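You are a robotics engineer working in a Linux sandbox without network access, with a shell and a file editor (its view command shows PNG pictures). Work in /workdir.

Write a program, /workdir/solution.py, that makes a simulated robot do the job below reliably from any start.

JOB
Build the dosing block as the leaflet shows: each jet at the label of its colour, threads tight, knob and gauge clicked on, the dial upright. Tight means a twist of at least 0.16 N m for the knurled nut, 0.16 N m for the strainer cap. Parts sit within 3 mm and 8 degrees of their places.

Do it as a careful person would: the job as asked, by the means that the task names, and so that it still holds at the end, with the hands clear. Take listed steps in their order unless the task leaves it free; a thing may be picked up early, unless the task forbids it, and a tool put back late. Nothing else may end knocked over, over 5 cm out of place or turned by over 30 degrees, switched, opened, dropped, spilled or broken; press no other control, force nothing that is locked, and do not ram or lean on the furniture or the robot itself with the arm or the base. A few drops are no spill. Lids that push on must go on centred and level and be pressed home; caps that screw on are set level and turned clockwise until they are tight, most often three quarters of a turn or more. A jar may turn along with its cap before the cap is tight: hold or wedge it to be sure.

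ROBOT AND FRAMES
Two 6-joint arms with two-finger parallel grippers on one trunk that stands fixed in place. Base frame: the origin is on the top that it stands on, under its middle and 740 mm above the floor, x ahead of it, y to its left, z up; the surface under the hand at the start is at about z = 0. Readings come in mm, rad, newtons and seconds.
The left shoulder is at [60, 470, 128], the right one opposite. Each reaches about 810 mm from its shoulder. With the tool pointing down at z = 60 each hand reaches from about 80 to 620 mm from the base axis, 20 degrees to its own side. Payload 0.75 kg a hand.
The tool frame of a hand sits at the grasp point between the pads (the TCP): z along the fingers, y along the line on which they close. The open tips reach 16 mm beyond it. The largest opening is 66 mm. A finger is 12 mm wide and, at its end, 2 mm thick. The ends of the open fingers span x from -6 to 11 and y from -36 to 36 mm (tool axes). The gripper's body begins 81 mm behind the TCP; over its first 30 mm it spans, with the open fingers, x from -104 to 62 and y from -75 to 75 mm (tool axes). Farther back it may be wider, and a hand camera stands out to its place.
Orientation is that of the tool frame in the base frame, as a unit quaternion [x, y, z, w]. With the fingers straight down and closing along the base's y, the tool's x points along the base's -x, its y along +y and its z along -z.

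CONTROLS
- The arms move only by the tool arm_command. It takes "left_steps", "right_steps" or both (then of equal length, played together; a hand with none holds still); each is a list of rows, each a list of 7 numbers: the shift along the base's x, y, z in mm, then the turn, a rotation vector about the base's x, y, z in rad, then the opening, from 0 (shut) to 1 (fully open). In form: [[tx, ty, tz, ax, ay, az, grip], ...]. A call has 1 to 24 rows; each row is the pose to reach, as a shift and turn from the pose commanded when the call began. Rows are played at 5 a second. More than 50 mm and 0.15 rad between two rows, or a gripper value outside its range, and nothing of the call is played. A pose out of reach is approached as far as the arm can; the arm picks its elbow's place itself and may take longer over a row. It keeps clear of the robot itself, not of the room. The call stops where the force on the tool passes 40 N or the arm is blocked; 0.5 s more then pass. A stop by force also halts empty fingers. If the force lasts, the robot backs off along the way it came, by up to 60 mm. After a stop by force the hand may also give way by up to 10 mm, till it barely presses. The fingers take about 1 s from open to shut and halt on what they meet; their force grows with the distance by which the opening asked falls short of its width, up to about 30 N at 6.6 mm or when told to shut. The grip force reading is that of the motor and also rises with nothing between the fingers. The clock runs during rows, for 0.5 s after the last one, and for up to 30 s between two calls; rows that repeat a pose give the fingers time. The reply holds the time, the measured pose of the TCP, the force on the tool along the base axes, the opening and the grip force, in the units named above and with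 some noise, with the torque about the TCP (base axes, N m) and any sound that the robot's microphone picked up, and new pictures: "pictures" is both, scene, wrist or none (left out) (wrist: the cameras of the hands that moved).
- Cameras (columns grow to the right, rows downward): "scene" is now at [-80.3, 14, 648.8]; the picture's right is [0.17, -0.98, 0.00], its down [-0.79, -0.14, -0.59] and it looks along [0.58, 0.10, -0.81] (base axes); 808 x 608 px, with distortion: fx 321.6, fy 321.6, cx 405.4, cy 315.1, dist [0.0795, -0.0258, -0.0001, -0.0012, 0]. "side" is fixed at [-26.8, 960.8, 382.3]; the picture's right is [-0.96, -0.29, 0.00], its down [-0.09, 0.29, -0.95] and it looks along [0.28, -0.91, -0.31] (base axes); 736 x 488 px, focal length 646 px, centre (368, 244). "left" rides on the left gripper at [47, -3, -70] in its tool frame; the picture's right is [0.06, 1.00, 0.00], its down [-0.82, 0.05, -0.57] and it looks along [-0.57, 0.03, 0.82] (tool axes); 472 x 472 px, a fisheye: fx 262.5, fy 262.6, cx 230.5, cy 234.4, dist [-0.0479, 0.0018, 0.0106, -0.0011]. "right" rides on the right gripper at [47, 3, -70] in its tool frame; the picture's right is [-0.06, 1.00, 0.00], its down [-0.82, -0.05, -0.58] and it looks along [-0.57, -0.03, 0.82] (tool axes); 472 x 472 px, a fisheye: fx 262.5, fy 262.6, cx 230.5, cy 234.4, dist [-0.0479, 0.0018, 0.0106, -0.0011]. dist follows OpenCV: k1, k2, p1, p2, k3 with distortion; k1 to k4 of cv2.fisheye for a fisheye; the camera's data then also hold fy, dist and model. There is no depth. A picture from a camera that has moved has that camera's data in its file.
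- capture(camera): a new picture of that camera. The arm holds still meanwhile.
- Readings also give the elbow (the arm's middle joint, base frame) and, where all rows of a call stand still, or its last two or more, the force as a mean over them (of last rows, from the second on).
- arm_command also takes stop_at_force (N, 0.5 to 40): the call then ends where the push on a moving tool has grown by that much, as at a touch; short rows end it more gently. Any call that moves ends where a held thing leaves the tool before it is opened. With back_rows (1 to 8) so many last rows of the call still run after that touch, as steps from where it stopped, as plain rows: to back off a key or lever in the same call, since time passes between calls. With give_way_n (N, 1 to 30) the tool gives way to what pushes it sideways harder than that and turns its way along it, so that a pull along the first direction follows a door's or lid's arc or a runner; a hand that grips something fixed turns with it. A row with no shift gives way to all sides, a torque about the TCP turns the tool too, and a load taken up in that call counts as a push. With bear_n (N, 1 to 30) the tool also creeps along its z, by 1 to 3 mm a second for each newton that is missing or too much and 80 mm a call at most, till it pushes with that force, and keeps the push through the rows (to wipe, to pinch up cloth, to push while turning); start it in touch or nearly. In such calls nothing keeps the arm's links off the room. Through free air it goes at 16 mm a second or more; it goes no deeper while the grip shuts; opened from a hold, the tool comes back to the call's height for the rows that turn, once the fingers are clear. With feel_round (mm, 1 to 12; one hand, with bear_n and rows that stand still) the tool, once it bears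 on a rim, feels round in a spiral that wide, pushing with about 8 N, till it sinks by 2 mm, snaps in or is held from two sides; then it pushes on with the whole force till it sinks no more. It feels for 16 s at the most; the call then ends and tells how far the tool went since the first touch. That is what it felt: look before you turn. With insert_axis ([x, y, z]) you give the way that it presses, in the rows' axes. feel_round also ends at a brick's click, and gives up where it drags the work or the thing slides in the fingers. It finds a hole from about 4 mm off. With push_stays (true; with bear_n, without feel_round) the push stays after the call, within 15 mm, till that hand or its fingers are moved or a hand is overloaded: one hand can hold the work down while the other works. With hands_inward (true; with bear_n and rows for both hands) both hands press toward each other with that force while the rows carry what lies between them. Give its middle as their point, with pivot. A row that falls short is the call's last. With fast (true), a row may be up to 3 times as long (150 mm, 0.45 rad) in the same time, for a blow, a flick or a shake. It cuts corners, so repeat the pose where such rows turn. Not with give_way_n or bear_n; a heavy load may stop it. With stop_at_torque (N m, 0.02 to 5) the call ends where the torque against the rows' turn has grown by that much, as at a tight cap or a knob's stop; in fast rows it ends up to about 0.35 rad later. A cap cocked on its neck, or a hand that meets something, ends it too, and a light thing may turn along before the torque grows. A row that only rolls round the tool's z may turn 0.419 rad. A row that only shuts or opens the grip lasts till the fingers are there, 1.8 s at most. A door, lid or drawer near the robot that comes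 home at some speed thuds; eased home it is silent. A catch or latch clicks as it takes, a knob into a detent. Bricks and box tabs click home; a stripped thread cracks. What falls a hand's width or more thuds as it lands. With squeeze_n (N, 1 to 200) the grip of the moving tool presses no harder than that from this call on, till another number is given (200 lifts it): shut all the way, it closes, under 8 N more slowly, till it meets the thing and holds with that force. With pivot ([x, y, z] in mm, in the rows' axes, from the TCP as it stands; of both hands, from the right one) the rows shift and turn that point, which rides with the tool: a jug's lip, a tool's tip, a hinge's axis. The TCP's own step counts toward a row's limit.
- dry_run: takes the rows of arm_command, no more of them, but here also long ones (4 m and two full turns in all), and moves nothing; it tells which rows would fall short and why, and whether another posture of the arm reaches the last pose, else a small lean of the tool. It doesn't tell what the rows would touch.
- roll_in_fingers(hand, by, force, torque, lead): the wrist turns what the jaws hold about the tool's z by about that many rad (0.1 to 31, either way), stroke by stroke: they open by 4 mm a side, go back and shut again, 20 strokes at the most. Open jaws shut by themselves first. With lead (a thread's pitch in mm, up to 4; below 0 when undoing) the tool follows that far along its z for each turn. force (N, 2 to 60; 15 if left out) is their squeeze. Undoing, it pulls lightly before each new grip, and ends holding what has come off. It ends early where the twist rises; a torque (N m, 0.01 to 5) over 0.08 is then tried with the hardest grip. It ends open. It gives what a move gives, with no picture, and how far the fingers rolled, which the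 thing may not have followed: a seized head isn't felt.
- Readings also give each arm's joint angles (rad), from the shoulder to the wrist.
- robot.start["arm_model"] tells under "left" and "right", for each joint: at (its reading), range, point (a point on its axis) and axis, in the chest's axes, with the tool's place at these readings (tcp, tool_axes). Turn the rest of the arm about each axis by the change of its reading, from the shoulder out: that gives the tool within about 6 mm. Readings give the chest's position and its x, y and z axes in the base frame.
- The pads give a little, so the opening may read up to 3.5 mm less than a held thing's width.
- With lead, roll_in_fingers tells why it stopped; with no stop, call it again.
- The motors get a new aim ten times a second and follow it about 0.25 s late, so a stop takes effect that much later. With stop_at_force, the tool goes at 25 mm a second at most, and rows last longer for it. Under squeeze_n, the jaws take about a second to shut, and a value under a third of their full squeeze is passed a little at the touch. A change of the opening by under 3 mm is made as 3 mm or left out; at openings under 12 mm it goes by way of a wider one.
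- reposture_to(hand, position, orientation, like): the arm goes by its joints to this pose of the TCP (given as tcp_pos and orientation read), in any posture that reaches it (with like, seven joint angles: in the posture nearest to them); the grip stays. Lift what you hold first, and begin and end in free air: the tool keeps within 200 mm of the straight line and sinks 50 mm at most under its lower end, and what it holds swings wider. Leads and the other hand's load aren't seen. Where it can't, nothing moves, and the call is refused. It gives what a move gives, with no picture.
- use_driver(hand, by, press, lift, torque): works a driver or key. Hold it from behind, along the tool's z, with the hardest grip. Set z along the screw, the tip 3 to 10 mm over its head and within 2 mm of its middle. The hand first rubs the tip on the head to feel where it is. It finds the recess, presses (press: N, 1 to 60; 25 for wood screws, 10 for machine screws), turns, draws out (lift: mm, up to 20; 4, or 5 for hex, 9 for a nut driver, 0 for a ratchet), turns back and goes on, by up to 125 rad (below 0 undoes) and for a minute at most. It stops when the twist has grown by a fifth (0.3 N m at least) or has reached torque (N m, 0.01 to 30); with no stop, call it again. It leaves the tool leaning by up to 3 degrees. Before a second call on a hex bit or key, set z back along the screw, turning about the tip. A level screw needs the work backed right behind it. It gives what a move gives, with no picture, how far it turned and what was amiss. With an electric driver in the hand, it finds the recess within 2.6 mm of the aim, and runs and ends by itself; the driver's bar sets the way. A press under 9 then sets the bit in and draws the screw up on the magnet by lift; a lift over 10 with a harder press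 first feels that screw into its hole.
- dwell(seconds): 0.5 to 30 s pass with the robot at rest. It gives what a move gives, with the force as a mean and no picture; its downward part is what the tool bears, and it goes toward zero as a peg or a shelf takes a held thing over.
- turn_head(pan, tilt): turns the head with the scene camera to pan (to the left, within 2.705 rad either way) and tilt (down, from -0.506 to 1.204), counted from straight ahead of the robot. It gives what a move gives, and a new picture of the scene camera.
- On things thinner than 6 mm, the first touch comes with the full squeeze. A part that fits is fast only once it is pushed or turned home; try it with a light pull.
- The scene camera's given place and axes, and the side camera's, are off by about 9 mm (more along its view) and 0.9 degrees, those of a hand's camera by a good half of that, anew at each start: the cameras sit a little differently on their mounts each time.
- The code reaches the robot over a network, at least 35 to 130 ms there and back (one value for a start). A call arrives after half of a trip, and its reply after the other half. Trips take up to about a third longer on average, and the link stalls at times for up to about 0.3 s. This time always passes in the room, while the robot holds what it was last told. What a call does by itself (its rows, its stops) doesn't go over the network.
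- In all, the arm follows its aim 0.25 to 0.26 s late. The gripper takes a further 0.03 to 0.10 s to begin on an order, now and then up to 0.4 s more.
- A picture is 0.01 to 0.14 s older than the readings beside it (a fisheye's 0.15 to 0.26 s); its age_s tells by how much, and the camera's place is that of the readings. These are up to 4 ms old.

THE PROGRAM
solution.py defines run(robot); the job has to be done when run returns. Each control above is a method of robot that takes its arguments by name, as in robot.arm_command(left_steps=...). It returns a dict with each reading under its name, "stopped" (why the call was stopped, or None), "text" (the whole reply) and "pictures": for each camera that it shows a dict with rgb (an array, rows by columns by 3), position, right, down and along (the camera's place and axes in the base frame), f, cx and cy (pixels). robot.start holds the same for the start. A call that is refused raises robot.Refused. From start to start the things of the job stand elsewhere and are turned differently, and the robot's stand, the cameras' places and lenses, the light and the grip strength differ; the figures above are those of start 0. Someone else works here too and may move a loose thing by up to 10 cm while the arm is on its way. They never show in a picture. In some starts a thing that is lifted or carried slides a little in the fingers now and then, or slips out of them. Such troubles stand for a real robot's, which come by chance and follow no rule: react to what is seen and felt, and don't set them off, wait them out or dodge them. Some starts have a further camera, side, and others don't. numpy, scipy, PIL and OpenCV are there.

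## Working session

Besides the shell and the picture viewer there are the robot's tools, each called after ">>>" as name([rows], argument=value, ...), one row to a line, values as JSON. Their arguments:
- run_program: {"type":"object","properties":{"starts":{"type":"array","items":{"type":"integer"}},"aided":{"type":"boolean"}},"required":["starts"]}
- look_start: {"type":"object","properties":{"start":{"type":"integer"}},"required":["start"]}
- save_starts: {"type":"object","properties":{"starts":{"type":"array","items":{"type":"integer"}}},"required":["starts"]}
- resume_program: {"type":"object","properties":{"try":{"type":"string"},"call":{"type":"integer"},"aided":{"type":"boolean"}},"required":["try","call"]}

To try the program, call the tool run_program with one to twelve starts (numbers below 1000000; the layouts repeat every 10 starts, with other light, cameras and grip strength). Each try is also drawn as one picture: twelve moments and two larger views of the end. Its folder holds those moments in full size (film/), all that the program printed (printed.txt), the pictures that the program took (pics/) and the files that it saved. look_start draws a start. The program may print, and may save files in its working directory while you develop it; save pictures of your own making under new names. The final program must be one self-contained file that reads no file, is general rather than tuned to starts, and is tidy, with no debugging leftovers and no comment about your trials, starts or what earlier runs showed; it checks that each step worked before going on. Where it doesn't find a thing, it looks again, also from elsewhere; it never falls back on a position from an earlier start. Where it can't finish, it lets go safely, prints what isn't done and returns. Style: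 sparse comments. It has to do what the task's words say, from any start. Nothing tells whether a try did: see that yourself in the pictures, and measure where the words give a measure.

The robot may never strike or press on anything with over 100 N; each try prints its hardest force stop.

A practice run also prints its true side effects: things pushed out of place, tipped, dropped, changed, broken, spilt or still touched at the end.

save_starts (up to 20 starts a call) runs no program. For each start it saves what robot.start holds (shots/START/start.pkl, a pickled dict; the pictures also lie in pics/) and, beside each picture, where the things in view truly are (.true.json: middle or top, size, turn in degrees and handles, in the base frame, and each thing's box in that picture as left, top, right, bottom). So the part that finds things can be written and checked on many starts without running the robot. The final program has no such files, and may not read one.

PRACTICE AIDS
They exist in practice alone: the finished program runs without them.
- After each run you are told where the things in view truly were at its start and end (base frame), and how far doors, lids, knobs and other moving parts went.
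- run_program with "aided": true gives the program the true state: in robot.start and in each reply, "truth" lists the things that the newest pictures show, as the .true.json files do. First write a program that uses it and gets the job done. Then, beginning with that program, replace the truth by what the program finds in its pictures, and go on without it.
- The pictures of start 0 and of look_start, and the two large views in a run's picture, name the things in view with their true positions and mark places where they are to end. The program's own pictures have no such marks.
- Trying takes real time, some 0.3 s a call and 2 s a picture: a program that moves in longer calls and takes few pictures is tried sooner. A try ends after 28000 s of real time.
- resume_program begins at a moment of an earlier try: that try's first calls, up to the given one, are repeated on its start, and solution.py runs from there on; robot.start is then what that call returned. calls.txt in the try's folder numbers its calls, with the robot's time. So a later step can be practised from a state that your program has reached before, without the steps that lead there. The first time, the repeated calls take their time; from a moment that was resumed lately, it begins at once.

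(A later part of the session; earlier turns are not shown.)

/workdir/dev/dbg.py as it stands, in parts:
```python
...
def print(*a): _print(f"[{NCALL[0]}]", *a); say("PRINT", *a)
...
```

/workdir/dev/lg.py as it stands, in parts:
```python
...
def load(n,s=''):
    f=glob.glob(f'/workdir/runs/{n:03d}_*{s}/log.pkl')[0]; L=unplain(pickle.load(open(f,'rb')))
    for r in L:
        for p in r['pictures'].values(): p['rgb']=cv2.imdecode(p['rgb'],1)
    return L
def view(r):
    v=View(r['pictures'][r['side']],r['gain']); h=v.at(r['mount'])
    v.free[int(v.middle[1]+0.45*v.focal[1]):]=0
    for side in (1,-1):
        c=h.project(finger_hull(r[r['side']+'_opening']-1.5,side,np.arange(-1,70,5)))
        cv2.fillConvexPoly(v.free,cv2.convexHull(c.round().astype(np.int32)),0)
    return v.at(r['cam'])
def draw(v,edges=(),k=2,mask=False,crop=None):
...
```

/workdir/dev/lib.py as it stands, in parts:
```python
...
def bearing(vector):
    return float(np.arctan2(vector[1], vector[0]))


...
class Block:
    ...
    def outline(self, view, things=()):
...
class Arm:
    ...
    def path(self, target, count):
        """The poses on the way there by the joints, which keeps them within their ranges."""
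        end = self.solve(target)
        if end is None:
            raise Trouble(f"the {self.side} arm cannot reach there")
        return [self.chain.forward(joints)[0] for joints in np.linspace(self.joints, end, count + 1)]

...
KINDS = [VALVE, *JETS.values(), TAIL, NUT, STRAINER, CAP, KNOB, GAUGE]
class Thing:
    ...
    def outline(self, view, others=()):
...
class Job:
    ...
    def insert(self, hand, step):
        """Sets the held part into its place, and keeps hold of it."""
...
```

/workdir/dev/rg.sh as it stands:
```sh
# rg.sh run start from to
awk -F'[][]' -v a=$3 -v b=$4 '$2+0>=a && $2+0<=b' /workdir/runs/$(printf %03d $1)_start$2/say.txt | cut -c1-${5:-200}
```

```bash
cd /workdir/dev; for s in 30 31 32 33 34 35 36 37 38; do echo == $s; grep "PLACED gauge\|PLACED flow\|tight\|STOPPED\|SHORT\|PRINT\|felt" ../runs/023_start$s/say.txt | cut -c1-170; done
```

```text
== 30
[40] SHORT
[527] STOPPED stopped in row 12 (left hand): the torque grew by the amount asked; the commanded pose is now the measured one
[533] tight 0.28 0.28 0.04 turned 24.66 foot 56.57
[669] STOPPED stopped in row 15 (left hand): the torque grew by the amount asked; the commanded pose is now the measured one
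[672] tight 0.3 0.27 0.04 turned 18.72 foot 53.55
[811] tight 0.31 0.3 0.05 turned 19.0 foot 56.32
[1019] STOPPED stopped in row 6 (left hand): the torque grew by the amount asked; the commanded pose is now the measured one
[1023] tight 0.34 0.34 0.04 turned 19.14 foot 45.94
[1106] PLACED gauge 0.94 [ 0.82  0.27 -0.86 -0.29 -1.25  0.51]
[1190] PLACED flow knob 0.82 [ 0.24  0.51  1.9  -0.46  0.06  0.  ]
[1193] PRINT calls 1193 real 1673 cpu 121 sim 1707.0
== 31
[38] SHORT
[518] tight 0.3 0.28 0.05 turned 19.05 foot 58.46
[652] STOPPED stopped in row 11 (left hand): the torque grew by the amount asked; the commanded pose is now the measured one
[660] tight 0.36 0.35 0.06 turned 18.66 foot 55.24
[803] STOPPED stopped in row 13 (left hand): the torque grew by the amount asked; the commanded pose is now the measured one
[807] tight 0.29 0.32 0.05 turned 18.7 foot 53.29
[870] SHORT
[1026] STOPPED stopped in row 16 (left hand): the torque grew by the amount asked; the commanded pose is now the measured one
[1032] tight 0.29 0.32 0.05 turned 18.92 foot 46.9
[1126] PLACED gauge 0.94 [ 1.36  0.44 -1.48  0.32 -1.37  0.14]
[1175] STOPPED stopped in row 4 (left hand): it sank and bears again, or is held from two sides; the commanded pose is now the measured one
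[1175] felt -0.31 time_s: 1584.7
[1192] PLACED flow knob 0.91 [-0.07  0.42  0.95  0.13 -0.12 -0.  ]
[1196] PRINT calls 1196 real 1534 cpu 120 sim 1608.8
== 32
[568] STOPPED stopped in row 7 (left hand): the torque grew by the amount asked; the commanded pose is now the measured one
[572] tight 0.32 0.3 0.04 turned 24.37 foot 60.56
[709] STOPPED stopped in row 14 (left hand): the torque grew by the amount asked; the commanded pose is now the measured one
[712] tight 0.29 0.29 0.03 turned 18.7 foot 54.0
[853] STOPPED stopped in row 13 (left hand): the torque grew by the amount asked; the commanded pose is now the measured one
[857] tight 0.32 0.29 0.04 turned 18.68 foot 57.42
[902] SHORT
[912] SHORT
[1059] STOPPED stopped in row 13 (left hand): the torque grew by the amount asked; the commanded pose is now the measured one
[1063] tight 0.29 0.29 0.05 turned 19.61 foot 46.41
[1158] PLACED gauge 0.94 [ 0.5   0.62 -0.27  0.5  -1.17 -0.09]
[1160] SHORT
[1207] SHORT
[1238] PLACED flow knob 0.77 [ 0.45  0.35  1.85 -0.06  0.    0.  ]
[1241] PRINT calls 1241 real 1673 cpu 130 sim 1780.1
== 33
[40] SHORT
[537] tight 0.29 0.3 0.05 turned 18.96 foot 55.76
[669] STOPPED stopped in row 16 (left hand): the torque grew by the amount asked; the commanded pose is now the measured one
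[675] tight 0.28 0.28 0.04 turned 18.91 foot 53.34
[812] STOPPED stopped in row 12 (left hand): the torque grew by the amount asked; the commanded pose is now the measured one
[817] tight 0.28 0.31 0.04 turned 18.6 foot 53.06
[850] STOPPED stopped in row 4 (left hand): it sank and bears again, or is held from two sides; the commanded pose is now the measured one
[850] felt -1.45 time_s: 1207.9
[978] STOPPED stopped in row 16 (left hand): the torque grew by the amount asked; the commanded pose is now the measured one
[981] tight 0.28 0.28 0.04 turned 19.71 foot 45.12
[1055] felt -0.23 time_s: 1541.0
[1071] PLACED gauge 0.78 [ 0.18  1.61  0.67  1.56 -0.73 -1.44]
[1116] PLACED flow knob 0.81 [ 0.02  0.37  0.95  0.09 -0.1  -0.  ]
[1120] PRINT calls 1120 real 1611 cpu 110 sim 1617.2
== 34
[103] PRINT attempt 1: the fingers missed the check valve
[534] STOPPED stopped in row 15 (left hand): the torque grew by the amount asked; the commanded pose is now the measured one
[542] tight 0.3 0.31 0.06 turned 18.83 foot 54.56
[699] tight 0.34 0.34 0.04 turned 24.11 foot 59.45
[834] STOPPED stopped in row 10 (left hand): the torque grew by the amount asked; the commanded pose is now the measured one
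[841] tight 0.32 0.28 0.05 turned 19.46 foot 53.79
[1061] STOPPED stopped in row 15 (left hand): the torque grew by the amount asked; the commanded pose is now the measured one
[1067] tight 0.3 0.33 0.04 turned 18.84 foot 44.38
[1156] PLACED gauge 0.91 [ 0.91  0.72 -0.7   0.78 -1.16  0.06]
[1166] SHORT
[1171] SHORT
[1212] STOPPED stopped in row 4 (left hand): it sank and bears again, or is held from two sides; the commanded pose is now the measured one
[1212] felt 0.01 time_s: 1777.2
[1229] PLACED flow knob 0.95 [-0.03  0.43  1.14  0.15 -0.25  0.  ]
[1232] PRINT calls 1232 real 1748 cpu 124 sim 1799.8
== 35
[39] SHORT
[597] STOPPED stopped in row 16 (left hand): the torque grew by the amount asked; the commanded pose is now the measured one
[602] tight 0.32 0.33 0.06 turned 18.92 foot 51.97
[743] STOPPED stopped in row 13 (left hand): the torque grew by the amount asked; the commanded pose is now the measured one
[750] tight 0.33 0.35 0.05 turned 18.75 foot 52.57
[887] tight 0.3 0.29 0.05 turned 18.97 foot 54.92
[996] STOPPED stopped in row 4 (left hand): it sank and bears again, or is held from two sides; the commanded pose is now the measured one
[996] felt -0.21 time_s: 1338.3
[1052] tight 0.28 0.27 0.03 turned 19.04 foot 41.68
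[1063] SHORT
[1080] STOPPED stopped in row 4 (left hand): the held thing left the tool; the commanded pose is now the measured one
[1080] PRINT attempt 1: the left arm was stopped on its way
[1172] PLACED gauge 0.95 [ 0.5   0.27 -0.39 -0.08 -1.15 -0.63]
[1174] SHORT
[1217] PLACED flow knob 0.84 [ 0.19  0.5   1.54  0.14 -0.16  0.  ]
[1220] PRINT calls 1220 real 1619 cpu 139 sim 1675.5
== 36
[523] STOPPED stopped in row 12 (left hand): the torque grew by the amount asked; the commanded pose is now the measured one
[528] tight 0.27 0.31 0.03 turned 23.74 foot 63.55
[666] STOPPED stopped in row 15 (left hand): the torque grew by the amount asked; the commanded pose is now the measured one
[673] tight 0.29 0.3 0.06 turned 18.78 foot 54.12
[813] STOPPED stopped in row 12 (left hand): the torque grew by the amount asked; the commanded pose is now the measured one
[818] tight 0.33 0.33 0.04 turned 18.65 foot 52.5
[1029] tight 0.3 0.28 0.04 turned 18.9 foot 46.14
[1115] PLACED gauge 0.94 [ 0.69  0.33  0.58 -0.65 -1.14 -6.4 ]
[1201] PLACED flow knob 0.8 [-0.05  0.47  1.27  0.6  -0.07 -0.  ]
[1204] PRINT calls 1204 real 1588 cpu 114 sim 1622.8
== 37
[348] SHORT
[451] SHORT
[584] STOPPED stopped in row 14 (left hand): the torque grew by the amount asked; the commanded pose is now the measured one
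[587] tight 0.33 0.33 0.07 turned 18.69 foot 54.09
[738] STOPPED stopped in row 11 (left hand): the torque grew by the amount asked; the commanded pose is now the measured one
[745] tight 0.29 0.32 0.05 turned 21.97 foot 54.05
[808] SHORT
[810] SHORT
[895] STOPPED stopped in row 4 (left hand): the torque grew by the amount asked; the commanded pose is now the measured one
[906] tight 0.3 0.34 0.06 turned 20.72 foot 54.43
[916] SHORT
[1120] STOPPED stopped in row 13 (left hand): the torque grew by the amount asked; the commanded pose is now the measured one
[1124] tight 0.29 0.31 0.04 turned 19.58 foot 44.53
[1189] SHORT
[1221] PLACED gauge 0.94 [-0.66  1.11 -0.33  2.61 -0.31 -0.04]
[1309] PLACED flow knob 0.75 [-0.15  0.35  0.97  0.5   0.27  0.  ]
[1313] PRINT calls 1313 real 1666 cpu 136 sim 1801.8
== 38
[41] SHORT
[508] STOPPED stopped in row 7 (left hand): the torque grew by the amount asked; the commanded pose is now the measured one
[511] tight 0.32 0.33 0.06 turned 19.2 foot 54.62
[662] tight 0.32 0.31 0.05 turned 18.93 foot 53.57
[801] STOPPED stopped in row 15 (left hand): the torque grew by the amount asked; the commanded pose is now the measured one
[806] tight 0.3 0.29 0.05 turned 18.8 foot 55.15
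[879] STOPPED stopped in row 4 (left hand): it sank and bears again, or is held from two sides; the commanded pose is now the measured one
[879] felt 0.16 time_s: 1205.5
[1004] STOPPED stopped in row 15 (left hand): the torque grew by the amount asked; the commanded pose is now the measured one
[1010] tight 0.3 0.29 0.04 turned 18.84 foot 45.21
[1096] PLACED gauge 0.95 [ 0.43  0.99 -0.19  1.05 -0.7   0.41]
[1112] SHORT
[1128] STOPPED stopped in row 4 (left hand): it sank and bears again, or is held from two sides; the commanded pose is now the measured one
[1128] felt -2.3 time_s: 1561.2
[1132] PLACED flow knob 0.71 [-0.08  0.52  1.36 -0.36  0.3   0.  ]
[1136] PRINT calls 1136 real 1502 cpu 110 sim 1575.1
```

```bash
cd /workdir/dev; bash rg.sh 23 39 160 300 220; cat sh3.py; cat lg.py
```

```text
[160] block 0.88 0.52 [-0.04 -0.18 -0.18  0.02  0.16  0.01]
[160] PLACED check valve 0.95 [ 0.04 -0.29  1.81  0.19 -0.96  0.  ]
[160] checkpoint 3
[164]  observed [('green jet', 337, 299, 12, 0.98, 0.0), ('red jet', 337, 362, 10, 0.93, 0.0)]
[165] seen green jet [337.59 299.12   3.6 ] 1.86 0.93 0.01
[172] gripped 16.8 [ 2.99 -0.6  24.99] short 0.01
[178] held [0.64, 0.43, 0.39, 0.44, 0.59, 0.78, 0.62, 0.49, 0.7] [ 1.92  0.12 27.53] moved [-1.07  0.12  2.54 -0.02  7.69 -0.  ] axis [ -6.03  -0.02 -56.98]
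[178] block 0.88 0.58 [ 0.15 -0.16  0.57 -0.4  -0.8   0.04]
[188] foot [-0.05 -1.17  2.68] True drag 1.0
[188] checkpoint 3
[195] block 0.89 0.57 [-0.28  0.35 -0.71  0.86  0.54 -0.15]
[195] PLACED green jet 0.65 [ 0.2   0.27 -0.54 -0.31 -0.14  0.  ]
[195] checkpoint 4
[200]  observed [('red jet', 337, 360, 11, 0.85, 0.0), ('blue jet', 324, 456, 13, 0.84, 0.0)]
[201] seen blue jet [323.8  456.12   4.61] 2.17 0.89 -0.02
[208] gripped 16.5 [ 3.25  0.78 24.34] short -0.64
[213] held [0.68, 0.4, 0.38, 0.29, 0.71, 0.76, 0.56, 0.56, 0.63] [ 2.25  0.14 26.11] moved [-1.    0.14  1.77 -0.01 -0.02 -0.  ] axis [  1.11  -0.01 -57.29]
[213] block 0.92 0.8 [ 0.12  0.15  0.5  -0.7  -0.16  0.08]
[223] foot [ 0.6  -1.18  3.53] True drag 3.8
[224] STOPPED stopped in row 4 (left hand): it sank and bears again, or is held from two sides; the commanded pose is now the measured one
[224] felt -2.04 time_s: 333.4
left_tcp_pos: [298.3, 150.6, 90.3]
[224] checkpoint 4
[228] block 0.91 0.83 [-0.17 -0.29 -0.12 -0.02  0.12  0.  ]
[228] PLACED blue jet 0.88 [-0.03 -1.19  0.07  0.38 -0.14  0.  ]
[228] checkpoint 5
[232]  observed [('red jet', 255, 347, 8, 0.81, 0.0)]
[233] seen red jet [255.03 346.48  -1.08] 1.73 0.82 -0.01
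[237]  observed [('red jet', 255, 346, 6, 0.81, 0.0), ('hose tail', 169, 308, 23, 0.76, 0.0), ('hose tail', 180, 356, 23, 0.71, 0.0)]
[238] seen red jet [255.58 346.22  -1.93] 2.46 0.83 0.02
[244] gripped 16.5 [ 1.73 -0.41 25.49] short 0.48
[249] held [0.72, 0.4, 0.48, 0.34, 0.26, 0.6, 0.67, 0.44, 0.59] [ 3.11  0.06 23.45] moved [ 1.38  0.06 -2.04  0.03 -0.03  0.  ] axis [  2.99   0.03 -57.22]
[249] block 0.89 0.6 [-0.01 -0.07 -0.2   0.19  0.15 -0.02]
[258] foot [ 0.86 -0.86  2.55] True drag 3.3
[258] checkpoint 5
[265] block 0.88 0.59 [-0.06  0.03  0.02  0.02  0.08  0.03]
[265] PLACED red jet 0.87 [ 0.63 -0.85  0.9   0.34 -0.38  0.  ]
[265] checkpoint 6
[269]  observed [('hose tail', 169, 308, 22, 0.82, 0.0), ('hose tail', 179, 356, 24, 0.74, 0.0)]
[270] seen hose tail [168.74 307.89   1.07] 0.07 0.81 -0.0
[277] gripped 10.6 [ 3.27 -0.04 33.12] short 0.13
[283] held [0.56, 0.42, 0.45, 0.41, 0.58, 0.39, 0.55, 0.37, 0.42] [ 1.82  0.13 35.91] moved [-1.45  0.13  2.78 -0.16  1.5   0.  ] axis [ -1.48  -0.16 -57.28]
[283] block 0.89 0.6 [ 0.32  0.49 -0.18  0.52 -0.5  -0.05]
[294] foot [-0.18 -0.99 -2.34] True drag 3.4
[294] checkpoint 6
from lg import *
import lib; lib.VERBOSE=False
ims=[]
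for a in sys.argv[2:]:
    st,cs=a.split(':'); L=load(int(sys.argv[1]),f'start{st}')
    for c in cs.split(','):
        r=[r for r in L if r['n']>=int(c) and 'cam' in r][0]; v=view(r)
        th=[Thing([k for k in KINDS if k.name==n][0],p) for n,p in r.get('things',[])]
        im=draw(v,[t.outline(v) for t in th],k=1); cv2.putText(im,f"{st}:{r['n']} {r['side']} {r['tool'].p.round()}",(5,15),0,.5,(255,255,0),1); ims.append(im)
while len(ims)%4: ims.append(ims[0]*0)
cv2.imwrite('/tmp/a.png',np.vstack([np.hstack(ims[i:i+4]) for i in range(0,len(ims),4)])[...,::-1])
import pickle,glob,numpy as np,cv2,sys
from lib import *
from cam import sheet
def unplain(x):
    if isinstance(x,tuple) and len(x)==3 and isinstance(x[0],str) and x[0]=='Pose': return Pose(x[1],x[2])
    if isinstance(x,dict): return {k:unplain(v) for k,v in x.items()}
    if isinstance(x,list): return [unplain(v) for v in x]
    return x
def load(n,s=''):
    f=glob.glob(f'/workdir/runs/{n:03d}_*{s}/log.pkl')[0]; L=unplain(pickle.load(open(f,'rb')))
    for r in L:
        for p in r['pictures'].values(): p['rgb']=cv2.imdecode(p['rgb'],1)
    return L
def view(r):
    v=View(r['pictures'][r['side']],r['gain']); h=v.at(r['mount'])
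    v.free[int(v.middle[1]+0.45*v.focal[1]):]=0
    for side in (1,-1):
        c=h.project(finger_hull(r[r['side']+'_opening']-1.5,side,np.arange(-1,70,5)))
        cv2.fillConvexPoly(v.free,cv2.convexHull(c.round().astype(np.int32)),0)
    return v.at(r['cam'])
def draw(v,edges=(),k=2,mask=False,crop=None):
    im=cv2.resize(v.rgb.clip(0,255).astype('u1'),None,fx=k,fy=k,interpolation=cv2.INTER_CUBIC)
    if mask:
        m=cv2.resize(v.free,None,fx=k,fy=k)<.5; im[m]=im[m]*.7+[60,0,60]
    for i,e in enumerate(edges):
        P=e.points if hasattr(e,'points') else e
        for u in v.project(P): cv2.circle(im,tuple(int(x) for x in ((u+.5)*k-.5).round()),1,[(255,0,255),(0,255,255),(255,0,0),(0,255,0)][i%4],-1)
    if crop is not None:
        c,h=crop; u=(v.project(c)*k).astype(int); h*=k; im=np.pad(im,((h,h),(h,h),(0,0)))[max(u[1],0):max(u[1],0)+2*h,max(u[0],0):max(u[0],0)+2*h]
    return im
class Rb:
    def __init__(s,st): s.start=st
```

```bash
cd /workdir/dev; cat p1_vision.py
```

```text
"""Builds the dosing block: valves, jets, hose tails, nuts, strainer, cap, gauge, knob.

Each arm first calibrates itself with its hand camera on the block. All parts are then
found, gripped, set and checked by fitting their outlines to the pictures.
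Lengths are in mm, angles in rad.
"""
import copy
import functools
import itertools
from dataclasses import dataclass

import cv2
import numpy as np
from scipy.optimize import least_squares
from scipy.spatial.transform import Rotation

EX, EY, EZ = np.eye(3)
DOWN = np.diag([-1.0, 1.0, -1.0])
SPINS = np.arange(24) * np.pi / 12


class Trouble(Exception):
    """A step did not work."""


def rot(vector):
    return cv2.Rodrigues(np.asarray(vector, float).reshape(3))[0]


def rotvec(matrix):
    return Rotation.from_matrix(matrix).as_rotvec()


def norm(vector):
    return float(np.linalg.norm(vector))


def apart(one, other):
    return norm((one - other)[:2])


def unit(vectors):
    return vectors / np.maximum(np.linalg.norm(vectors, axis=-1, keepdims=True), 1e-9)


def wrap(angle):
    return (angle + np.pi) % (2 * np.pi) - np.pi


def cheapest(options):
    return min(options, key=lambda option: option[0], default=(np.inf, None))


def heading(angle):
    return np.array([np.cos(angle), np.sin(angle), 0.0])


def bearing(vector):
    return float(np.arctan2(vector[1], vector[0]))


def swing(start, end):
    """The shortest rotation from one direction to another."""
    axis = np.cross(start, end)
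    return rot(unit(axis) * np.arctan2(norm(axis), start @ end))


class Pose:
    def __init__(self, p=(0, 0, 0), R=np.eye(3)):
        self.p, self.R = np.array(p, float), np.array(R, float)

    def __mul__(self, other):
        return Pose(self(other.p), self.R @ other.R)

    def __call__(self, points):
        return np.asarray(points, float) @ self.R.T + self.p

    def inv(self):
        return Pose(-self.p @ self.R, self.R.T)

    def up(self, height):
        return Pose(self.p + height * EZ, self.R)

    def minus(self, other):
        return np.r_[self.p - other.p, rotvec(self.R @ other.R.T)]

    def plus(self, step):
        return Pose(self.p + step[:3], rot(step[3:]) @ self.R)

    @property
    def axis(self):
        return self.R[:, 2]

    @property
    def tilt(self):
        return float(np.arccos(np.clip(self.R[2, 2], -1, 1)))


def about(centre, step):
    """A shift with a turn about the given point."""
    R = rot(step[3:])
    return Pose(centre + step[:3] - R @ centre, R)


# ---------------------------------------------------------------- pictures

def sample(image, uv):
    flat = np.nan_to_num(uv.reshape(-1, 2), nan=-9).clip(-9, 9999).astype(np.float32)
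    count = len(flat)
    flat = np.resize(flat, (-(-count // 256), 256, 2))
    values = cv2.remap(image, flat, None, cv2.INTER_LINEAR)
    return values.reshape(-1, *image.shape[2:])[:count].reshape(uv.shape[:-1] + image.shape[2:])


def edge_directions(rgb, faint):
    """Each pixel's direction of change as a doubled angle, of length near one at a clear edge."""
    dy, dx = np.gradient(np.log(rgb + 20), axis=(0, 1))
    slope = ((dx + 1j * dy) ** 2).sum(-1)
    return slope / (abs(slope) + faint)


class View:
    """A picture with its lens, its place, and a mask of what is not hidden by the hand."""

    def __init__(self, picture, gain=np.ones(3)):
        self.pose = Pose(picture["position"], np.array([picture[k] for k in ("right", "down", "along")]).T)
        self.focal = np.array([picture["f"], picture.get("fy", picture["f"])])
        self.middle = np.array([picture["cx"], picture["cy"]])
        self.dist = list(picture.get("dist", [0] * 5))
        self.fisheye = picture.get("model") == "fisheye"
        self.rgb = cv2.GaussianBlur(picture["rgb"].astype(np.float32), (0, 0), 0.7) * np.float32(gain)
        self.free = np.zeros(self.rgb.shape[:2], np.float32)
        self.free[4:-4, 4:-4] = 1
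        if self.fisheye:
            v, u = np.indices(self.free.shape)
            self.free *= np.hypot(u - self.middle[0], v - self.middle[1]) < 0.97 * self.focal[0]
        top = self.free[:len(self.free) // 2] > 0
        self.level = float(np.median(self.rgb[:len(top)][top].mean(1)))
        slopes = edge_directions(self.rgb, 0.002)
        self.slopes = cv2.GaussianBlur(np.dstack([slopes.real, slopes.imag]).astype(np.float32), (0, 0), 1.2)

    def at(self, pose):
        view = copy.copy(self)
        view.pose = pose
        return view

    def project(self, points):
        x, y, z = np.moveaxis((points - self.pose.p) @ self.pose.R, -1, 0)
        k = self.dist
        if self.fisheye:
            r = np.maximum(np.hypot(x, y), 1e-9)
            t = np.minimum(np.arctan2(r, z), 1.6)
            scale = t * np.polyval([k[3], k[2], k[1], k[0], 1], t * t) / r
            x, y = x * scale, y * scale
        else:
            x, y = x / np.maximum(z, 1), y / np.maximum(z, 1)
            r2 = np.minimum(x * x + y * y, 2.5)
            scale = np.polyval([k[4], k[1], k[0], 1], r2)
            x, y = (x * scale + 2 * k[2] * x * y + k[3] * (r2 + 2 * x * x),
                    y * scale + 2 * k[3] * x * y + k[2] * (r2 + 2 * y * y))
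        return np.stack([x, y], -1) * self.focal + self.middle

    def colours(self, points):
        return sample(self.rgb, self.project(points))

    def sees(self, points):
        return sample(self.free, self.project(points)) > 0.9

    def scale(self, point):
        """Pixels to a millimetre at that point."""
        return self.focal[0] / norm(point - self.pose.p)


def grid(centre, half, step, turn=0.0):
    line = np.arange(-half, half + step / 2, step)
    return centre + line[None, :, None] * heading(turn) + line[:, None, None] * heading(turn + np.pi / 2)


def chroma(rgb):
    return rgb / (rgb.sum(-1, keepdims=True) + 15)


# ---------------------------------------------------------------- outlines

class Edges:
    """Points on a model's edges: place, direction, outward side, and the change of colour
    that is expected on going outward (zero where it isn't known)."""

    def __init__(self, points, along, outward, tone=(0, 0, 0)):
        self.data = np.stack(np.broadcast_arrays(points, along, outward, np.array(tone, float)), 1)

    @staticmethod
    def of(data):
        return Edges(*data.transpose(1, 0, 2))

    @staticmethod
    def join(parts):
        return Edges.of(np.concatenate([part.data for part in parts]))

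    @property
    def points(self):
        return self.data[:, 0]

    def only(self, keep):
        return Edges.of(self.data[keep])

    def moved(self, pose):
        return Edges(pose(self.points), self.data[:, 1] @ pose.R.T, self.data[:, 2] @ pose.R.T, self.data[:, 3])


def circle(centre, radius, tone=(0, 0, 0), count=28):
    a = np.arange(count) * 2 * np.pi / count
    out = np.c_[np.cos(a), np.sin(a), 0 * a]
    return Edges(centre + radius * out, np.cross(EZ, out), out, tone)


def line(start, end, outward, count, tone=(0, 0, 0)):
    start, end = np.array(start, float), np.array(end, float)
    t = (np.arange(count)[:, None] + 1) / (count + 1)
    return Edges(start + t * (end - start), unit(end - start), np.array(outward, float), tone)


def rectangle(centre, half, step, tone=(0, 0, 0)):
    sides = []
    for sign, (a, b) in itertools.product((1, -1), ((0, 1), (1, 0))):
        out, along = sign * np.eye(3)[a], np.eye(3)[b] * half[b]
        middle = centre + out * half[a]
        sides.append(line(middle - along, middle + along, out, max(3, int(2 * half[b] / step)), tone))
    return Edges.join(sides)


def hidden(points, eye, pose, layers, margin=0.0):
    """Which points lie behind a stack of cylinders (radius, bottom, top)."""
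    inverse = pose.inv()
    points, eye = inverse(points), inverse(eye)
    ray = eye - points
    rise = np.where(abs(ray[:, 2]) < 1e-6, 1e-6, ray[:, 2])
    nearest = -(points[:, :2] * ray[:, :2]).sum(1) / np.maximum((ray[:, :2] ** 2).sum(1), 1e-9)
    result = np.zeros(len(points), bool)
    for radius, bottom, top in layers:
        ends = np.sort([(z - points[:, 2]) / rise for z in (bottom - margin, top + margin)], 0)
        first, last = np.maximum(ends[0], 0), np.minimum(ends[1], 1)
        t = np.clip(nearest, first, last)[:, None]
        result |= (first < last) & (np.linalg.norm((points + t * ray)[:, :2], axis=1) < radius + margin)
    return result


@dataclass
class Match:
    motion: Pose
    score: float
    seen: float
    info: np.ndarray


def trace(view, edges, reach):
    """Looks across each edge point for the edge in the picture."""
    points, along, outward, tone = edges.data.transpose(1, 0, 2)
    uv = view.project(points)
    normal = unit(view.project(points + 0.1 * along) - uv)[:, ::-1] * [1, -1]
    normal *= np.where(((view.project(points + 0.1 * outward) - uv) * normal).sum(1) < 0, -1, 1)[:, None]
    steps = np.arange(-reach - 1, reach + 1.01, 0.25)
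    profile = sample(view.rgb, uv[:, None] + normal[:, None] * steps[:, None])
    level = (profile[:, 6:] + profile[:, :-6]).mean(2, keepdims=True) / 2
    change = (profile[:, 6:] - profile[:, :-6]) * np.sqrt(140 / (level + 20))
    steps = steps[3:-3]
    strength = np.where(tone.any(1)[:, None], (change * tone[:, None]).sum(2), np.linalg.norm(change, axis=2) / 1.7)
    peak = np.zeros(strength.shape, bool)
    peak[:, 1:-1] = (strength[:, 1:-1] >= strength[:, 2:]) & (strength[:, 1:-1] > strength[:, :-2])
    merit = np.sqrt(strength.clip(0)) * peak * np.exp(-0.5 * (steps / reach) ** 2)
    best, rows = merit.argmax(1).clip(1, len(steps) - 2), np.arange(len(uv))
    a, b, c = (strength[rows, best + k] for k in (-1, 0, 1))
    offset = steps[best] + 0.125 * np.clip((a - c) / np.minimum(a - 2 * b + c, -1e-6), -1, 1)
    found = uv + normal * offset[:, None]
    return found, normal, (merit[rows, best] > 0) & (b > 7) & (sample(view.free, found) > 0.9)


def align(view, edges, centre, spread, reaches):
    """Moves a model rigidly till its edges lie on the picture's. The spread is the expected
    size of the shift and of the turn about the centre."""
    scale = np.diag(np.array(spread, float))
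    x, info, score = np.zeros(6), np.eye(6), 0.0
    shown = edges
    for reach in reaches:
        shown = edges.only(view.sees(about(centre, scale @ x)(edges.points)))
        if len(shown.points) < 8:
            return Match(Pose(), 0.0, 0.0, np.zeros((6, 6)))
        found, normal, good = trace(view, shown.moved(about(centre, scale @ x)), reach)

        def misfit(x):
            return ((view.project(about(centre, scale @ x)(shown.points)) - found) * normal).sum(1)

        error = misfit(x)
        slope = np.array([misfit(x + 1e-3 * e) - error for e in np.eye(6)]).T / 1e-3
        start = x
        for width in (reach / 2, reach / 3, reach / 5, reach / 5):
            weight = good / (1 + ((error + slope @ (x - start)) / width) ** 2) / max(0.8, reach / 4) ** 2
            info = slope.T @ (slope * weight[:, None])
            x = np.linalg.solve(info + np.eye(6), slope.T @ (weight * (slope @ start - error)))
        score = float(np.mean(good & (abs(misfit(x)) < 0.9)))
    inverse = np.linalg.pinv(scale)
    return Match(about(centre, scale @ x), score, len(shown.points) / len(edges.points), inverse.T @ info @ inverse)


# ---------------------------------------------------------------- the block

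LABEL_TONES = {"green": (0.5, -0.6, 0.1), "blue": (0.6, 0.1, -0.7), "red": (-0.7, 0.35, 0.35)}
LIGHTER = np.full(3, 1 / 3)
OFF_BRASS = (-0.7, -0.2, 0.3)
BLOCK_TINT = np.array([0.88, 1.0, 1.09])
PITCH, ROW, DECK = 75.0, 36.0, 33.0
PORTS = [np.array([k * PITCH, ROW, DECK + 27.0]) for k in (-1, 0, 1)]
STRAINER_PORT = np.array([-PITCH, -ROW, DECK + 16.7])
SPINDLE = np.array([0.0, -ROW, DECK + 5.6])
SOCKET = np.array([PITCH, -ROW, DECK + 12.6])
LABELS = [np.array([k * PITCH, 4.0, DECK]) for k in (-1, 0, 1)]
BOSSES = [(Pose(p), [(r, DECK - p[2], h)]) for p, r, h in
          [*((p, 14.5, 0) for p in PORTS), (STRAINER_PORT, 14.5, 0), (SOCKET, 10.7, 0), (SPINDLE, 11, 0)]]
BOSSES.append((Pose(SPINDLE), [(4, 0, 12)]))


class Block:
    def __init__(self, pose, colours):
        self.pose, self.colours = pose, colours
        parts = [rectangle(p, (31, 7.2), 4, LABEL_TONES[c]) for p, c in zip(LABELS, colours)]
        for port in (*PORTS, STRAINER_PORT):
            parts += [circle(port, 10.5, LIGHTER), circle(port, 14.5, -LIGHTER)]
        parts += [circle(SOCKET, 5.6, (0.7, 0.3, -0.2), 16), circle(SOCKET, 10.7, OFF_BRASS),
                  circle(SPINDLE, 11.0, OFF_BRASS), rectangle((DECK - 2.1) * EZ, (111.9, 65.8), 6)]
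        self.edges = Edges.join(parts)

    def outline(self, view, things=()):
        edges = self.edges.moved(self.pose)
        covered = np.zeros(len(edges.points), bool)
        for pose, layers in BOSSES:
            covered |= hidden(edges.points, view.pose.p, self.pose * pose, layers, -0.4)
        for thing in things:
            covered |= hidden(edges.points, view.pose.p, thing.pose, thing.kind.layers, 1.5)
        return edges.only(~covered)

    def white_balance(self, view):
        points = self.pose([[x, y, DECK] for x in (-45, -38, -30, 30, 38, 45) for y in (-50, -35, -20, 25, 40, 55)])
        grey = np.median(view.colours(points[view.sees(points)]), 0) / BLOCK_TINT
        return grey.mean() / grey


def label_rows(view, centre, half):
    """The likeliest places for a row of three labels, as blocks facing either way."""
    step, found = 2.0, []
    for turn in np.arange(0, np.pi, np.pi / 40):
        points = grid(np.r_[centre[:2], DECK], half + 110, step, turn)
        r, g, b = np.moveaxis(chroma(view.colours(points)) * view.sees(points)[..., None], -1, 0)
        maps = {}
        for colour, tint in (("green", g - (r + b) / 2), ("blue", b - (r + g) / 2), ("red", r - (g + b) / 2)):
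            bar = cv2.blur(tint, (27, 5))
            maps[colour] = (bar - np.maximum(np.roll(bar, 8, 0), np.roll(bar, -8, 0))).clip(0, 0.15) + 0.004
        for colours in itertools.permutations(maps):
            merit = np.prod([np.roll(maps[c], -int(k * PITCH / step), 1) for k, c in zip((-1, 0, 1), colours)], 0)
            merit = cv2.GaussianBlur(merit, (0, 0), 1)[55:-55, 55:-55]
            at = np.unravel_index(merit.argmax(), merit.shape)
            found.append((merit[at], points[55:-55, 55:-55][at], turn, colours))
    _, middle, turn, colours = max(found, key=lambda entry: entry[0])
    poses = [Pose(middle, rot(angle * EZ)) * Pose(-LABELS[1]) for angle in (turn, turn + np.pi)]
    return [Block(poses[0], colours), Block(poses[1], colours[::-1])]


def find_block(view, centre, half, things=(), colours=None):
    """The block as this picture shows it, and how well it matches."""
    results = []
    for block in label_rows(view, centre, half):
        if colours in (None, block.colours):
            sharp = view.scale(block.pose.p)
            reaches = [max(1.5, mm * sharp) for mm in (9, 9, 7, 5, 3, 2, 1.2, 1.2)]
            tilt = 0.06 if view.fisheye else 0.015
            match = align(view, block.outline(view, things), block.pose.p, (8, 8, 10, tilt, tilt, 0.06), reaches)
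            block.pose = match.motion * block.pose
            results.append((match.score * min(1, match.seen / 0.3), block))
    return max(results, key=lambda entry: entry[0], default=(0.0, None))
```

```bash
cd /workdir/dev; cat > sh4.py <<'E'
# sh4.py run st:call,call ... : zoomed crops round the noted thing, plain and with outline
from lg import *
import lib; lib.VERBOSE=False
ims=[]
for a in sys.argv[2:]:
    st,cs=a.split(':'); L=load(int(sys.argv[1]),f'start{st}')
    for c in cs.split(','):
        r=[r for r in L if r['n']>=int(c) and 'cam' in r][0]; v=view(r)
        th=[Thing([k for k in KINDS if k.name==n][0],p) for n,p in r.get('things',[])]
        c=th[0].middle
        a=draw(v,[],k=3,crop=(c,60)); b=draw(v,[t.outline(v) for t in th],k=3,crop=(c,60))
        cv2.putText(a,f"{st}:{r['n']}",(5,15),0,.5,(255,255,0),1); ims.append(np.vstack([a,b]))
cv2.imwrite('/tmp/a.png',np.hstack(ims)[...,::-1])
E
export OMP_NUM_THREADS=1 OPENBLAS_NUM_THREADS=1; timeout 300 python sh4.py 23 39:195,228,249,265
```

```text
(no output)
```

View /tmp/a.png

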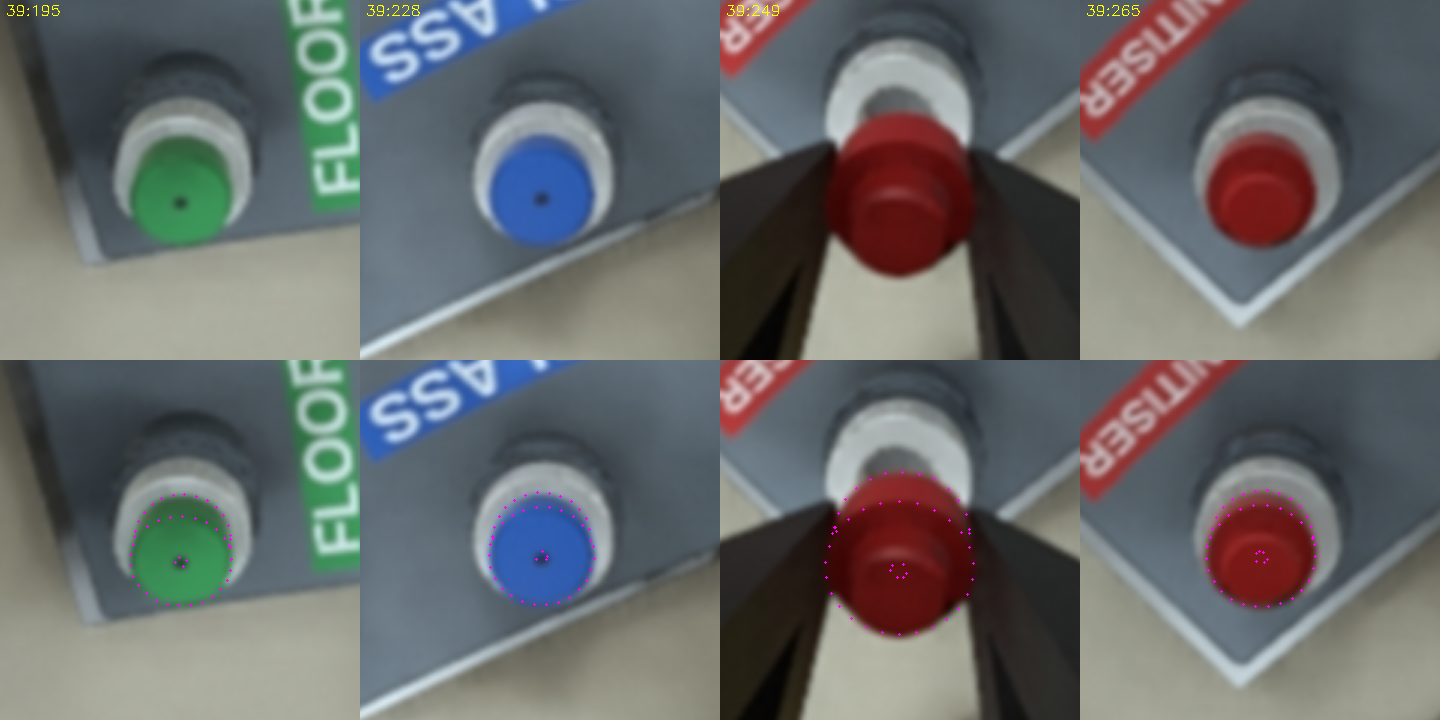

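```bash
cd /workdir/dev; export OMP_NUM_THREADS=1 OPENBLAS_NUM_THREADS=1; timeout 300 python sh3.py 23 39:165,201,233,238
```

```text
(no output)
```

View /tmp/a.png

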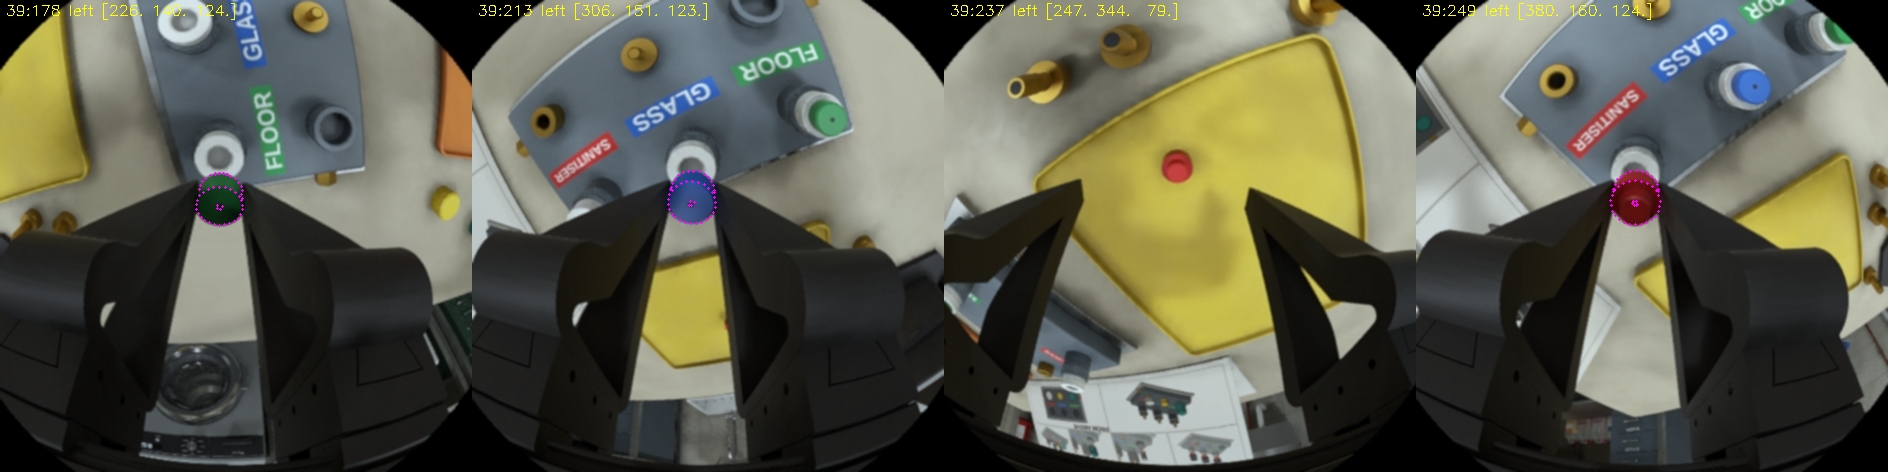

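```bash
cd /workdir/dev; echo 36; bash rg.sh 23 36 1036 1116 210; echo 35; bash rg.sh 23 35 1056 1172 210; echo 34; bash rg.sh 23 34 88 125 230
```

```text
36
[1041]  observed [('gauge', 252, -213, 27, 0.95, 0.0), ('flow knob', 159, -156, 13, 0.93, 0.0)]
[1042] seen gauge [ 251.41 -212.53    8.04] 2.08 0.95 -89.31
[1049] gripped 44.7 [ 2.23 -0.02 36.06] short -0.94
[1050] spot [130. -70.   1.] [0. 0. 1.] -1.12
[1054] held [0.91, 0.91, 0.0, 0.91, 0.91, 0.91, 0.91, 0.46, 0.89] [ 1.11  0.39 36.08] moved [-1.12  0.39  0.03 -0.78 -0.37  0.15] axis [  1.73  -0.77 -57.27]
[1054]  observed []
[1071] put down [129.99 -70.38  -1.07] [ 0.1  -0.14 57.3 ]
[1076]  observed [('gauge', 133, -76, 18, 0.95, 0.0), ('flow knob', 163, -158, 13, 0.87, 0.0)]
[1077] seen gauge [132.04 -76.31  -0.79] 1.8 0.95 -90.03
[1084] gripped 44.7 [ 2.   -1.   37.16] short 0.16
[1091] held [0.94, 0.94, 0.0, 0.94, 0.94, 0.94, 0.94, 0.0, 0.93] [ 2.23  0.7  33.88] moved [ 0.23  0.7  -3.28  0.68 -0.07 -0.33] axis [  1.55   0.67 -57.28]
[1091] block 0.95 0.59 [ 0.51 -0.17  1.39 -0.11 -0.41  0.04]
[1104] foot [ 0.43  1.01 -0.79] True drag 3.8
[1104] checkpoint 14
[1105]  press [-2.8  2.5 13.5] -0.19 
[1106]  press [-2.5  3.  17.7] -0.28 
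[1107]  press [-4.3  3.4 20.5] -1.25 snap
[1115] block 0.94 0.58 [-0.1   0.07  0.56  0.04  0.3  -0.07]
[1115] PLACED gauge 0.94 [ 0.69  0.33  0.58 -0.65 -1.14 -6.4 ]
[1115] checkpoint 15
35
[1057] block 0.88 0.42 [-1.02  2.15  3.96  0.54  0.9  -0.36]
[1057] PLACED strainer cap 0.77 [-0.56  1.31 -1.86  0.34  0.56  0.  ]
[1057] checkpoint 14
[1061]  observed [('gauge', 189, -170, 18, 0.96, 0.0)]
[1062] seen gauge [ 188.39 -170.31   -1.44] 1.86 0.96 83.92
[1063] SHORT
[1065]  observed [('gauge', 188, -167, 18, 0.95, 0.0), ('flow knob', 175, -98, 12, 0.91, 0.0)]
[1066] seen gauge [ 187.37 -166.5    -0.99] 2.65 0.96 84.59
[1071] leaned look 0.95 [ 0.01 -1.2  -0.13] 21.05
[1078] gripped 44.4 [-7.43  1.36 41.92] short -0.0
[1079] spot [267.5  -76.14   1.  ] [0. 0. 1.] -1.02
[1080] STOPPED stopped in row 4 (left hand): the held thing left the tool; the commanded pose is now the measured one
[1080] PRINT attempt 1: the left arm was stopped on its way
[1090]  observed [('gauge', 179, -177, 13, 0.92, 0.8), ('flow knob', 175, -101, 11, 0.82, 0.0)]
[1092]  observed [('flow knob', 175, -101, 11, 0.93, 0.0), ('gauge', 179, -177, 13, 0.96, 0.8)]
[1093] seen gauge [ 186.07 -165.78   -1.08] 43.91 0.96 93.38
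[1098] leaned look 0.93 [-0.19  0.84  0.82] 4.16
[1104] gripped 44.4 [ 0.63  1.36 35.25] short -0.41
[1105] spot [267.5 -70.    1. ] [0. 0. 1.] -1.18
[1109] held [0.93, 0.93, 0.93, 0.93, 0.93, 0.93, 0.93, 0.0, 0.92] [-0.27  0.82 33.72] moved [-0.89  0.82 -1.53 -1.18 -1.25  0.03] axis [  5.61  -1.17 -57.01]
[1109]  observed []
[1123] put down [268.47 -68.4    4.01] [-0.06 -0.27 57.3 ]
[1130]  observed [('gauge', 268, -68, 22, 0.95, 0.0)]
[1131] seen gauge [267.52 -68.11   3.39] 1.01 0.95 90.03
[1133]  observed [('gauge', 268, -67, 22, 0.96, 0.0), ('flow knob', 176, -99, 11, 0.87, 0.0)]
[1134] seen gauge [267.71 -65.81   2.42] 1.74 0.96 90.36
[1140] gripped 44.7 [ 1.97  0.53 37.5 ] short 0.5
[1146] held [0.94, 0.94, 0.94, 0.94, 0.94, 0.94, 0.94, 0.93, 0.92] [ 3.18  0.81 37.53] moved [ 1.21  0.81  0.03 -0.01  0.87  0.18] axis [  0.95  -0.   -57.29]
[1146] block 0.99 0.63 [ 0.77 -1.25 -4.17 -0.4  -0.64  0.41]
[1158] foot [ 0.47  0.92 -1.13] True drag 2.8
[1158] checkpoint 14
[1159]  press [-0.1 -1.1 13.4] -0.1 
[1160]  press [-1.5  2.1 15.7] -0.1 
[1161]  press [-1.9  1.2 17.7] -0.19 
[1162]  press [-2.3  4.5 20.5] -0.18 
[1163]  press [-2.9  5.4 22.5] -0.18 
[1164]  press [-5.   6.9 25. ] -0.99 snap
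[1172] block 0.97 0.61 [ 0.06 -0.03  0.36 -0.06 -0.34  0.02]
[1172] PLACED gauge 0.95 [ 0.5   0.27 -0.39 -0.08 -1.15 -0.63]
[1172] checkpoint 15
34
[91] block 0.91 0.58 [-0.14  0.02 -0.16  0.01  0.27 -0.03]
[91] PLACED check valve 0.88 [ 0.02 -0.25  1.07  0.53  0.98  0.  ]
[91] checkpoint 1
[96]  observed [('check valve', 403, 296, 18, 0.92, 0.0), ('check valve', 403, 358, 17, 0.87, 0.0), ('green jet', 328, 295, 10, 0.84, 0.0)]
[97] seen check valve [403.34 296.35   5.2 ] 0.51 0.94 -0.0
[103] gripped 0.0 [ 2.47  0.46 32.79] short 0.28
[103] PRINT attempt 1: the fingers missed the check valve
[108]  observed [('green jet', 329, 296, 14, 0.98, 0.0), ('check valve', 404, 359, 16, 0.94, 0.0), ('check valve', 374, 342, 18, 0.94, 0.0), ('red jet', 297, 333, 12, 0.9, 0.0)]
[109] seen check valve [374.38 342.     4.58] 0.7 0.96 -0.0
[113]  observed [('green jet', 329, 296, 14, 0.95, 0.0), ('check valve', 403, 359, 17, 0.92, 0.0), ('check valve', 375, 342, 18, 0.9, 0.0), ('red jet', 297, 333, 12, 0.83, 0.0)]
[114] seen check valve [374.65 341.7    4.78] 0.34 0.91 -0.0
[120] gripped 23.8 [ 3.06  0.03 32.6 ] short 0.09
[125] held [0.86, 0.85, 0.3, 0.88, 0.27, 0.85, 0.83, 0.38, 0.44] [ 3.83  0.04 32.34] moved [ 0.77  0.04 -0.25 -0.11  0.15  0.  ] axis [  0.23  -0.11 -57.3 ]
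[125] block 0.91 0.94 [ 0.31  0.32 -0.3   0.2   0.01 -0.01]
```

```bash
cd /workdir/dev; export OMP_NUM_THREADS=1 OPENBLAS_NUM_THREADS=1; cat > /tmp/g.py <<'E'
import sys; sys.path.insert(0,'/workdir/dev')
from lg import *
L=load(23,'start36')
for r in L:
    if 1088<=r['n']<=1115 and 'left_tcp_pos' in r:
        R=Rotation.from_quat(r['left_orientation']).as_matrix()
        print(r['n'],r['left_tcp_pos'],round(bearing(R[:,0])*57.3,1),r['left_joint angles'][6],r['left_opening'],r['left_ft_force'],r['left_wrist_torque'],r.get('heard',''))
E
timeout 200 python /tmp/g.py; timeout 200 python sh4.py 23 36:1091,1115 37:1221 33:1071
```

```text
1088 [128.4, -83.6, 173.9] 74.8 -0.396 44.7 [-2.3, 8.9, -5.5] [-0.21, -0.06, 0.0] 
1089 [187.7, 122.8, 191.6] -16.2 -2.255 44.7 [3.8, -9.3, 2.1] [0.22, 0.18, -0.03] 
1090 [183.7, 121.6, 114.3] -16.5 -2.243 44.7 [0.3, -0.4, 3.1] [0.15, 0.12, 0.03] 
1091 [183.8, 121.5, 113.3] -16.5 -2.243 44.7 [0.7, -0.5, 3.5] [0.23, 0.13, 0.03] 
1092 [184.9, 124.0, 94.5] -16.6 -2.238 44.7 [0.9, 0.1, 3.8] [0.21, 0.15, 0.0] 
1093 [184.8, 123.8, 88.1] -16.3 -2.232 44.7 [-0.6, -1.4, 3.7] [0.2, 0.11, -0.01] 
1094 [185.6, 125.1, 85.3] -16.0 -2.231 44.7 [0.9, -2.4, 3.3] [0.22, 0.06, 0.02] 
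1095 [186.5, 125.6, 84.0] -15.8 -2.231 44.7 [-0.7, 0.5, 2.9] [0.22, 0.12, -0.01] 
1096 [186.7, 124.7, 83.3] -15.8 -2.231 44.7 [-0.8, -0.5, 2.6] [0.24, 0.1, 0.01] 
1097 [186.8, 124.6, 83.0] -15.8 -2.231 44.7 [0.0, -1.6, 2.9] [0.23, 0.1, 0.01] 
1098 [187.0, 124.4, 81.5] -15.8 -2.231 44.7 [-0.1, -1.0, 3.3] [0.25, 0.07, 0.01] 
1099 [186.8, 124.8, 80.1] -15.7 -2.231 44.7 [0.0, -2.2, 5.2] [0.26, 0.06, -0.04] 
1100 [185.9, 124.4, 79.7] -15.8 -2.231 44.7 [-0.2, -2.7, 6.1] [0.28, 0.08, -0.04] 
1101 [186.0, 124.8, 77.9] -15.7 -2.231 44.7 [-0.9, -3.0, 3.2] [0.16, 0.07, -0.04] 
1102 [186.1, 124.7, 75.6] -15.6 -2.231 44.7 [-0.9, -2.9, 4.4] [0.22, 0.1, -0.05] 
1103 [186.3, 124.6, 72.3] -15.7 -2.234 44.7 [-1.1, -2.1, 7.6] [0.28, 0.16, -0.03] 
1104 [186.8, 124.2, 71.7] -15.7 -2.236 44.7 [-2.0, -0.6, 10.8] [0.12, 0.24, -0.01] 
1105 [186.7, 124.2, 71.5] -15.7 -2.232 44.7 [-2.8, 2.5, 13.5] [0.06, 0.2, 0.02] 
1106 [186.7, 124.1, 71.4] -15.6 -2.232 44.7 [-2.5, 3.0, 17.7] [0.33, 0.22, 0.02] 
1107 [186.6, 124.3, 70.4] -15.6 -2.229 44.7 [-4.3, 3.4, 20.5] [0.13, 0.19, 0.02] snap
1108 [186.6, 124.4, 70.4] -15.5 -2.229 44.7 [-3.6, 2.0, 13.1] [-0.24, 0.13, 0.03] 
1109 [186.6, 124.4, 70.4] -15.5 -2.229 44.7 [-4.4, 5.2, 7.8] [-0.56, 0.03, 0.06] 
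1110 [186.6, 124.4, 70.4] -15.5 -2.229 44.7 [-4.5, 5.2, 7.6] [-0.66, 0.07, 0.0] 
1111 [186.6, 124.4, 70.4] -15.4 -2.229 44.7 [-4.2, 3.9, 4.5] [-0.74, 0.07, -0.01] 
1112 [191.0, 126.6, 68.9] -15.5 -2.241 56.8 [0.0, -0.4, 2.9] [0.01, -0.04, 0.0] 
1113 [189.0, 133.0, 107.0] -15.9 -2.238 56.8 [-0.3, -1.1, -5.7] [-0.23, -0.08, 0.04] pop
1114 [189.3, 133.2, 108.0] -15.6 -2.236 65.8 [0.0, -0.4, -5.2] [-0.26, -0.15, -0.05] 
1115 [189.4, 133.0, 108.3] -15.6 -2.236 65.8 [0.0, -0.2, -5.5] [-0.19, -0.11, -0.03] 
```

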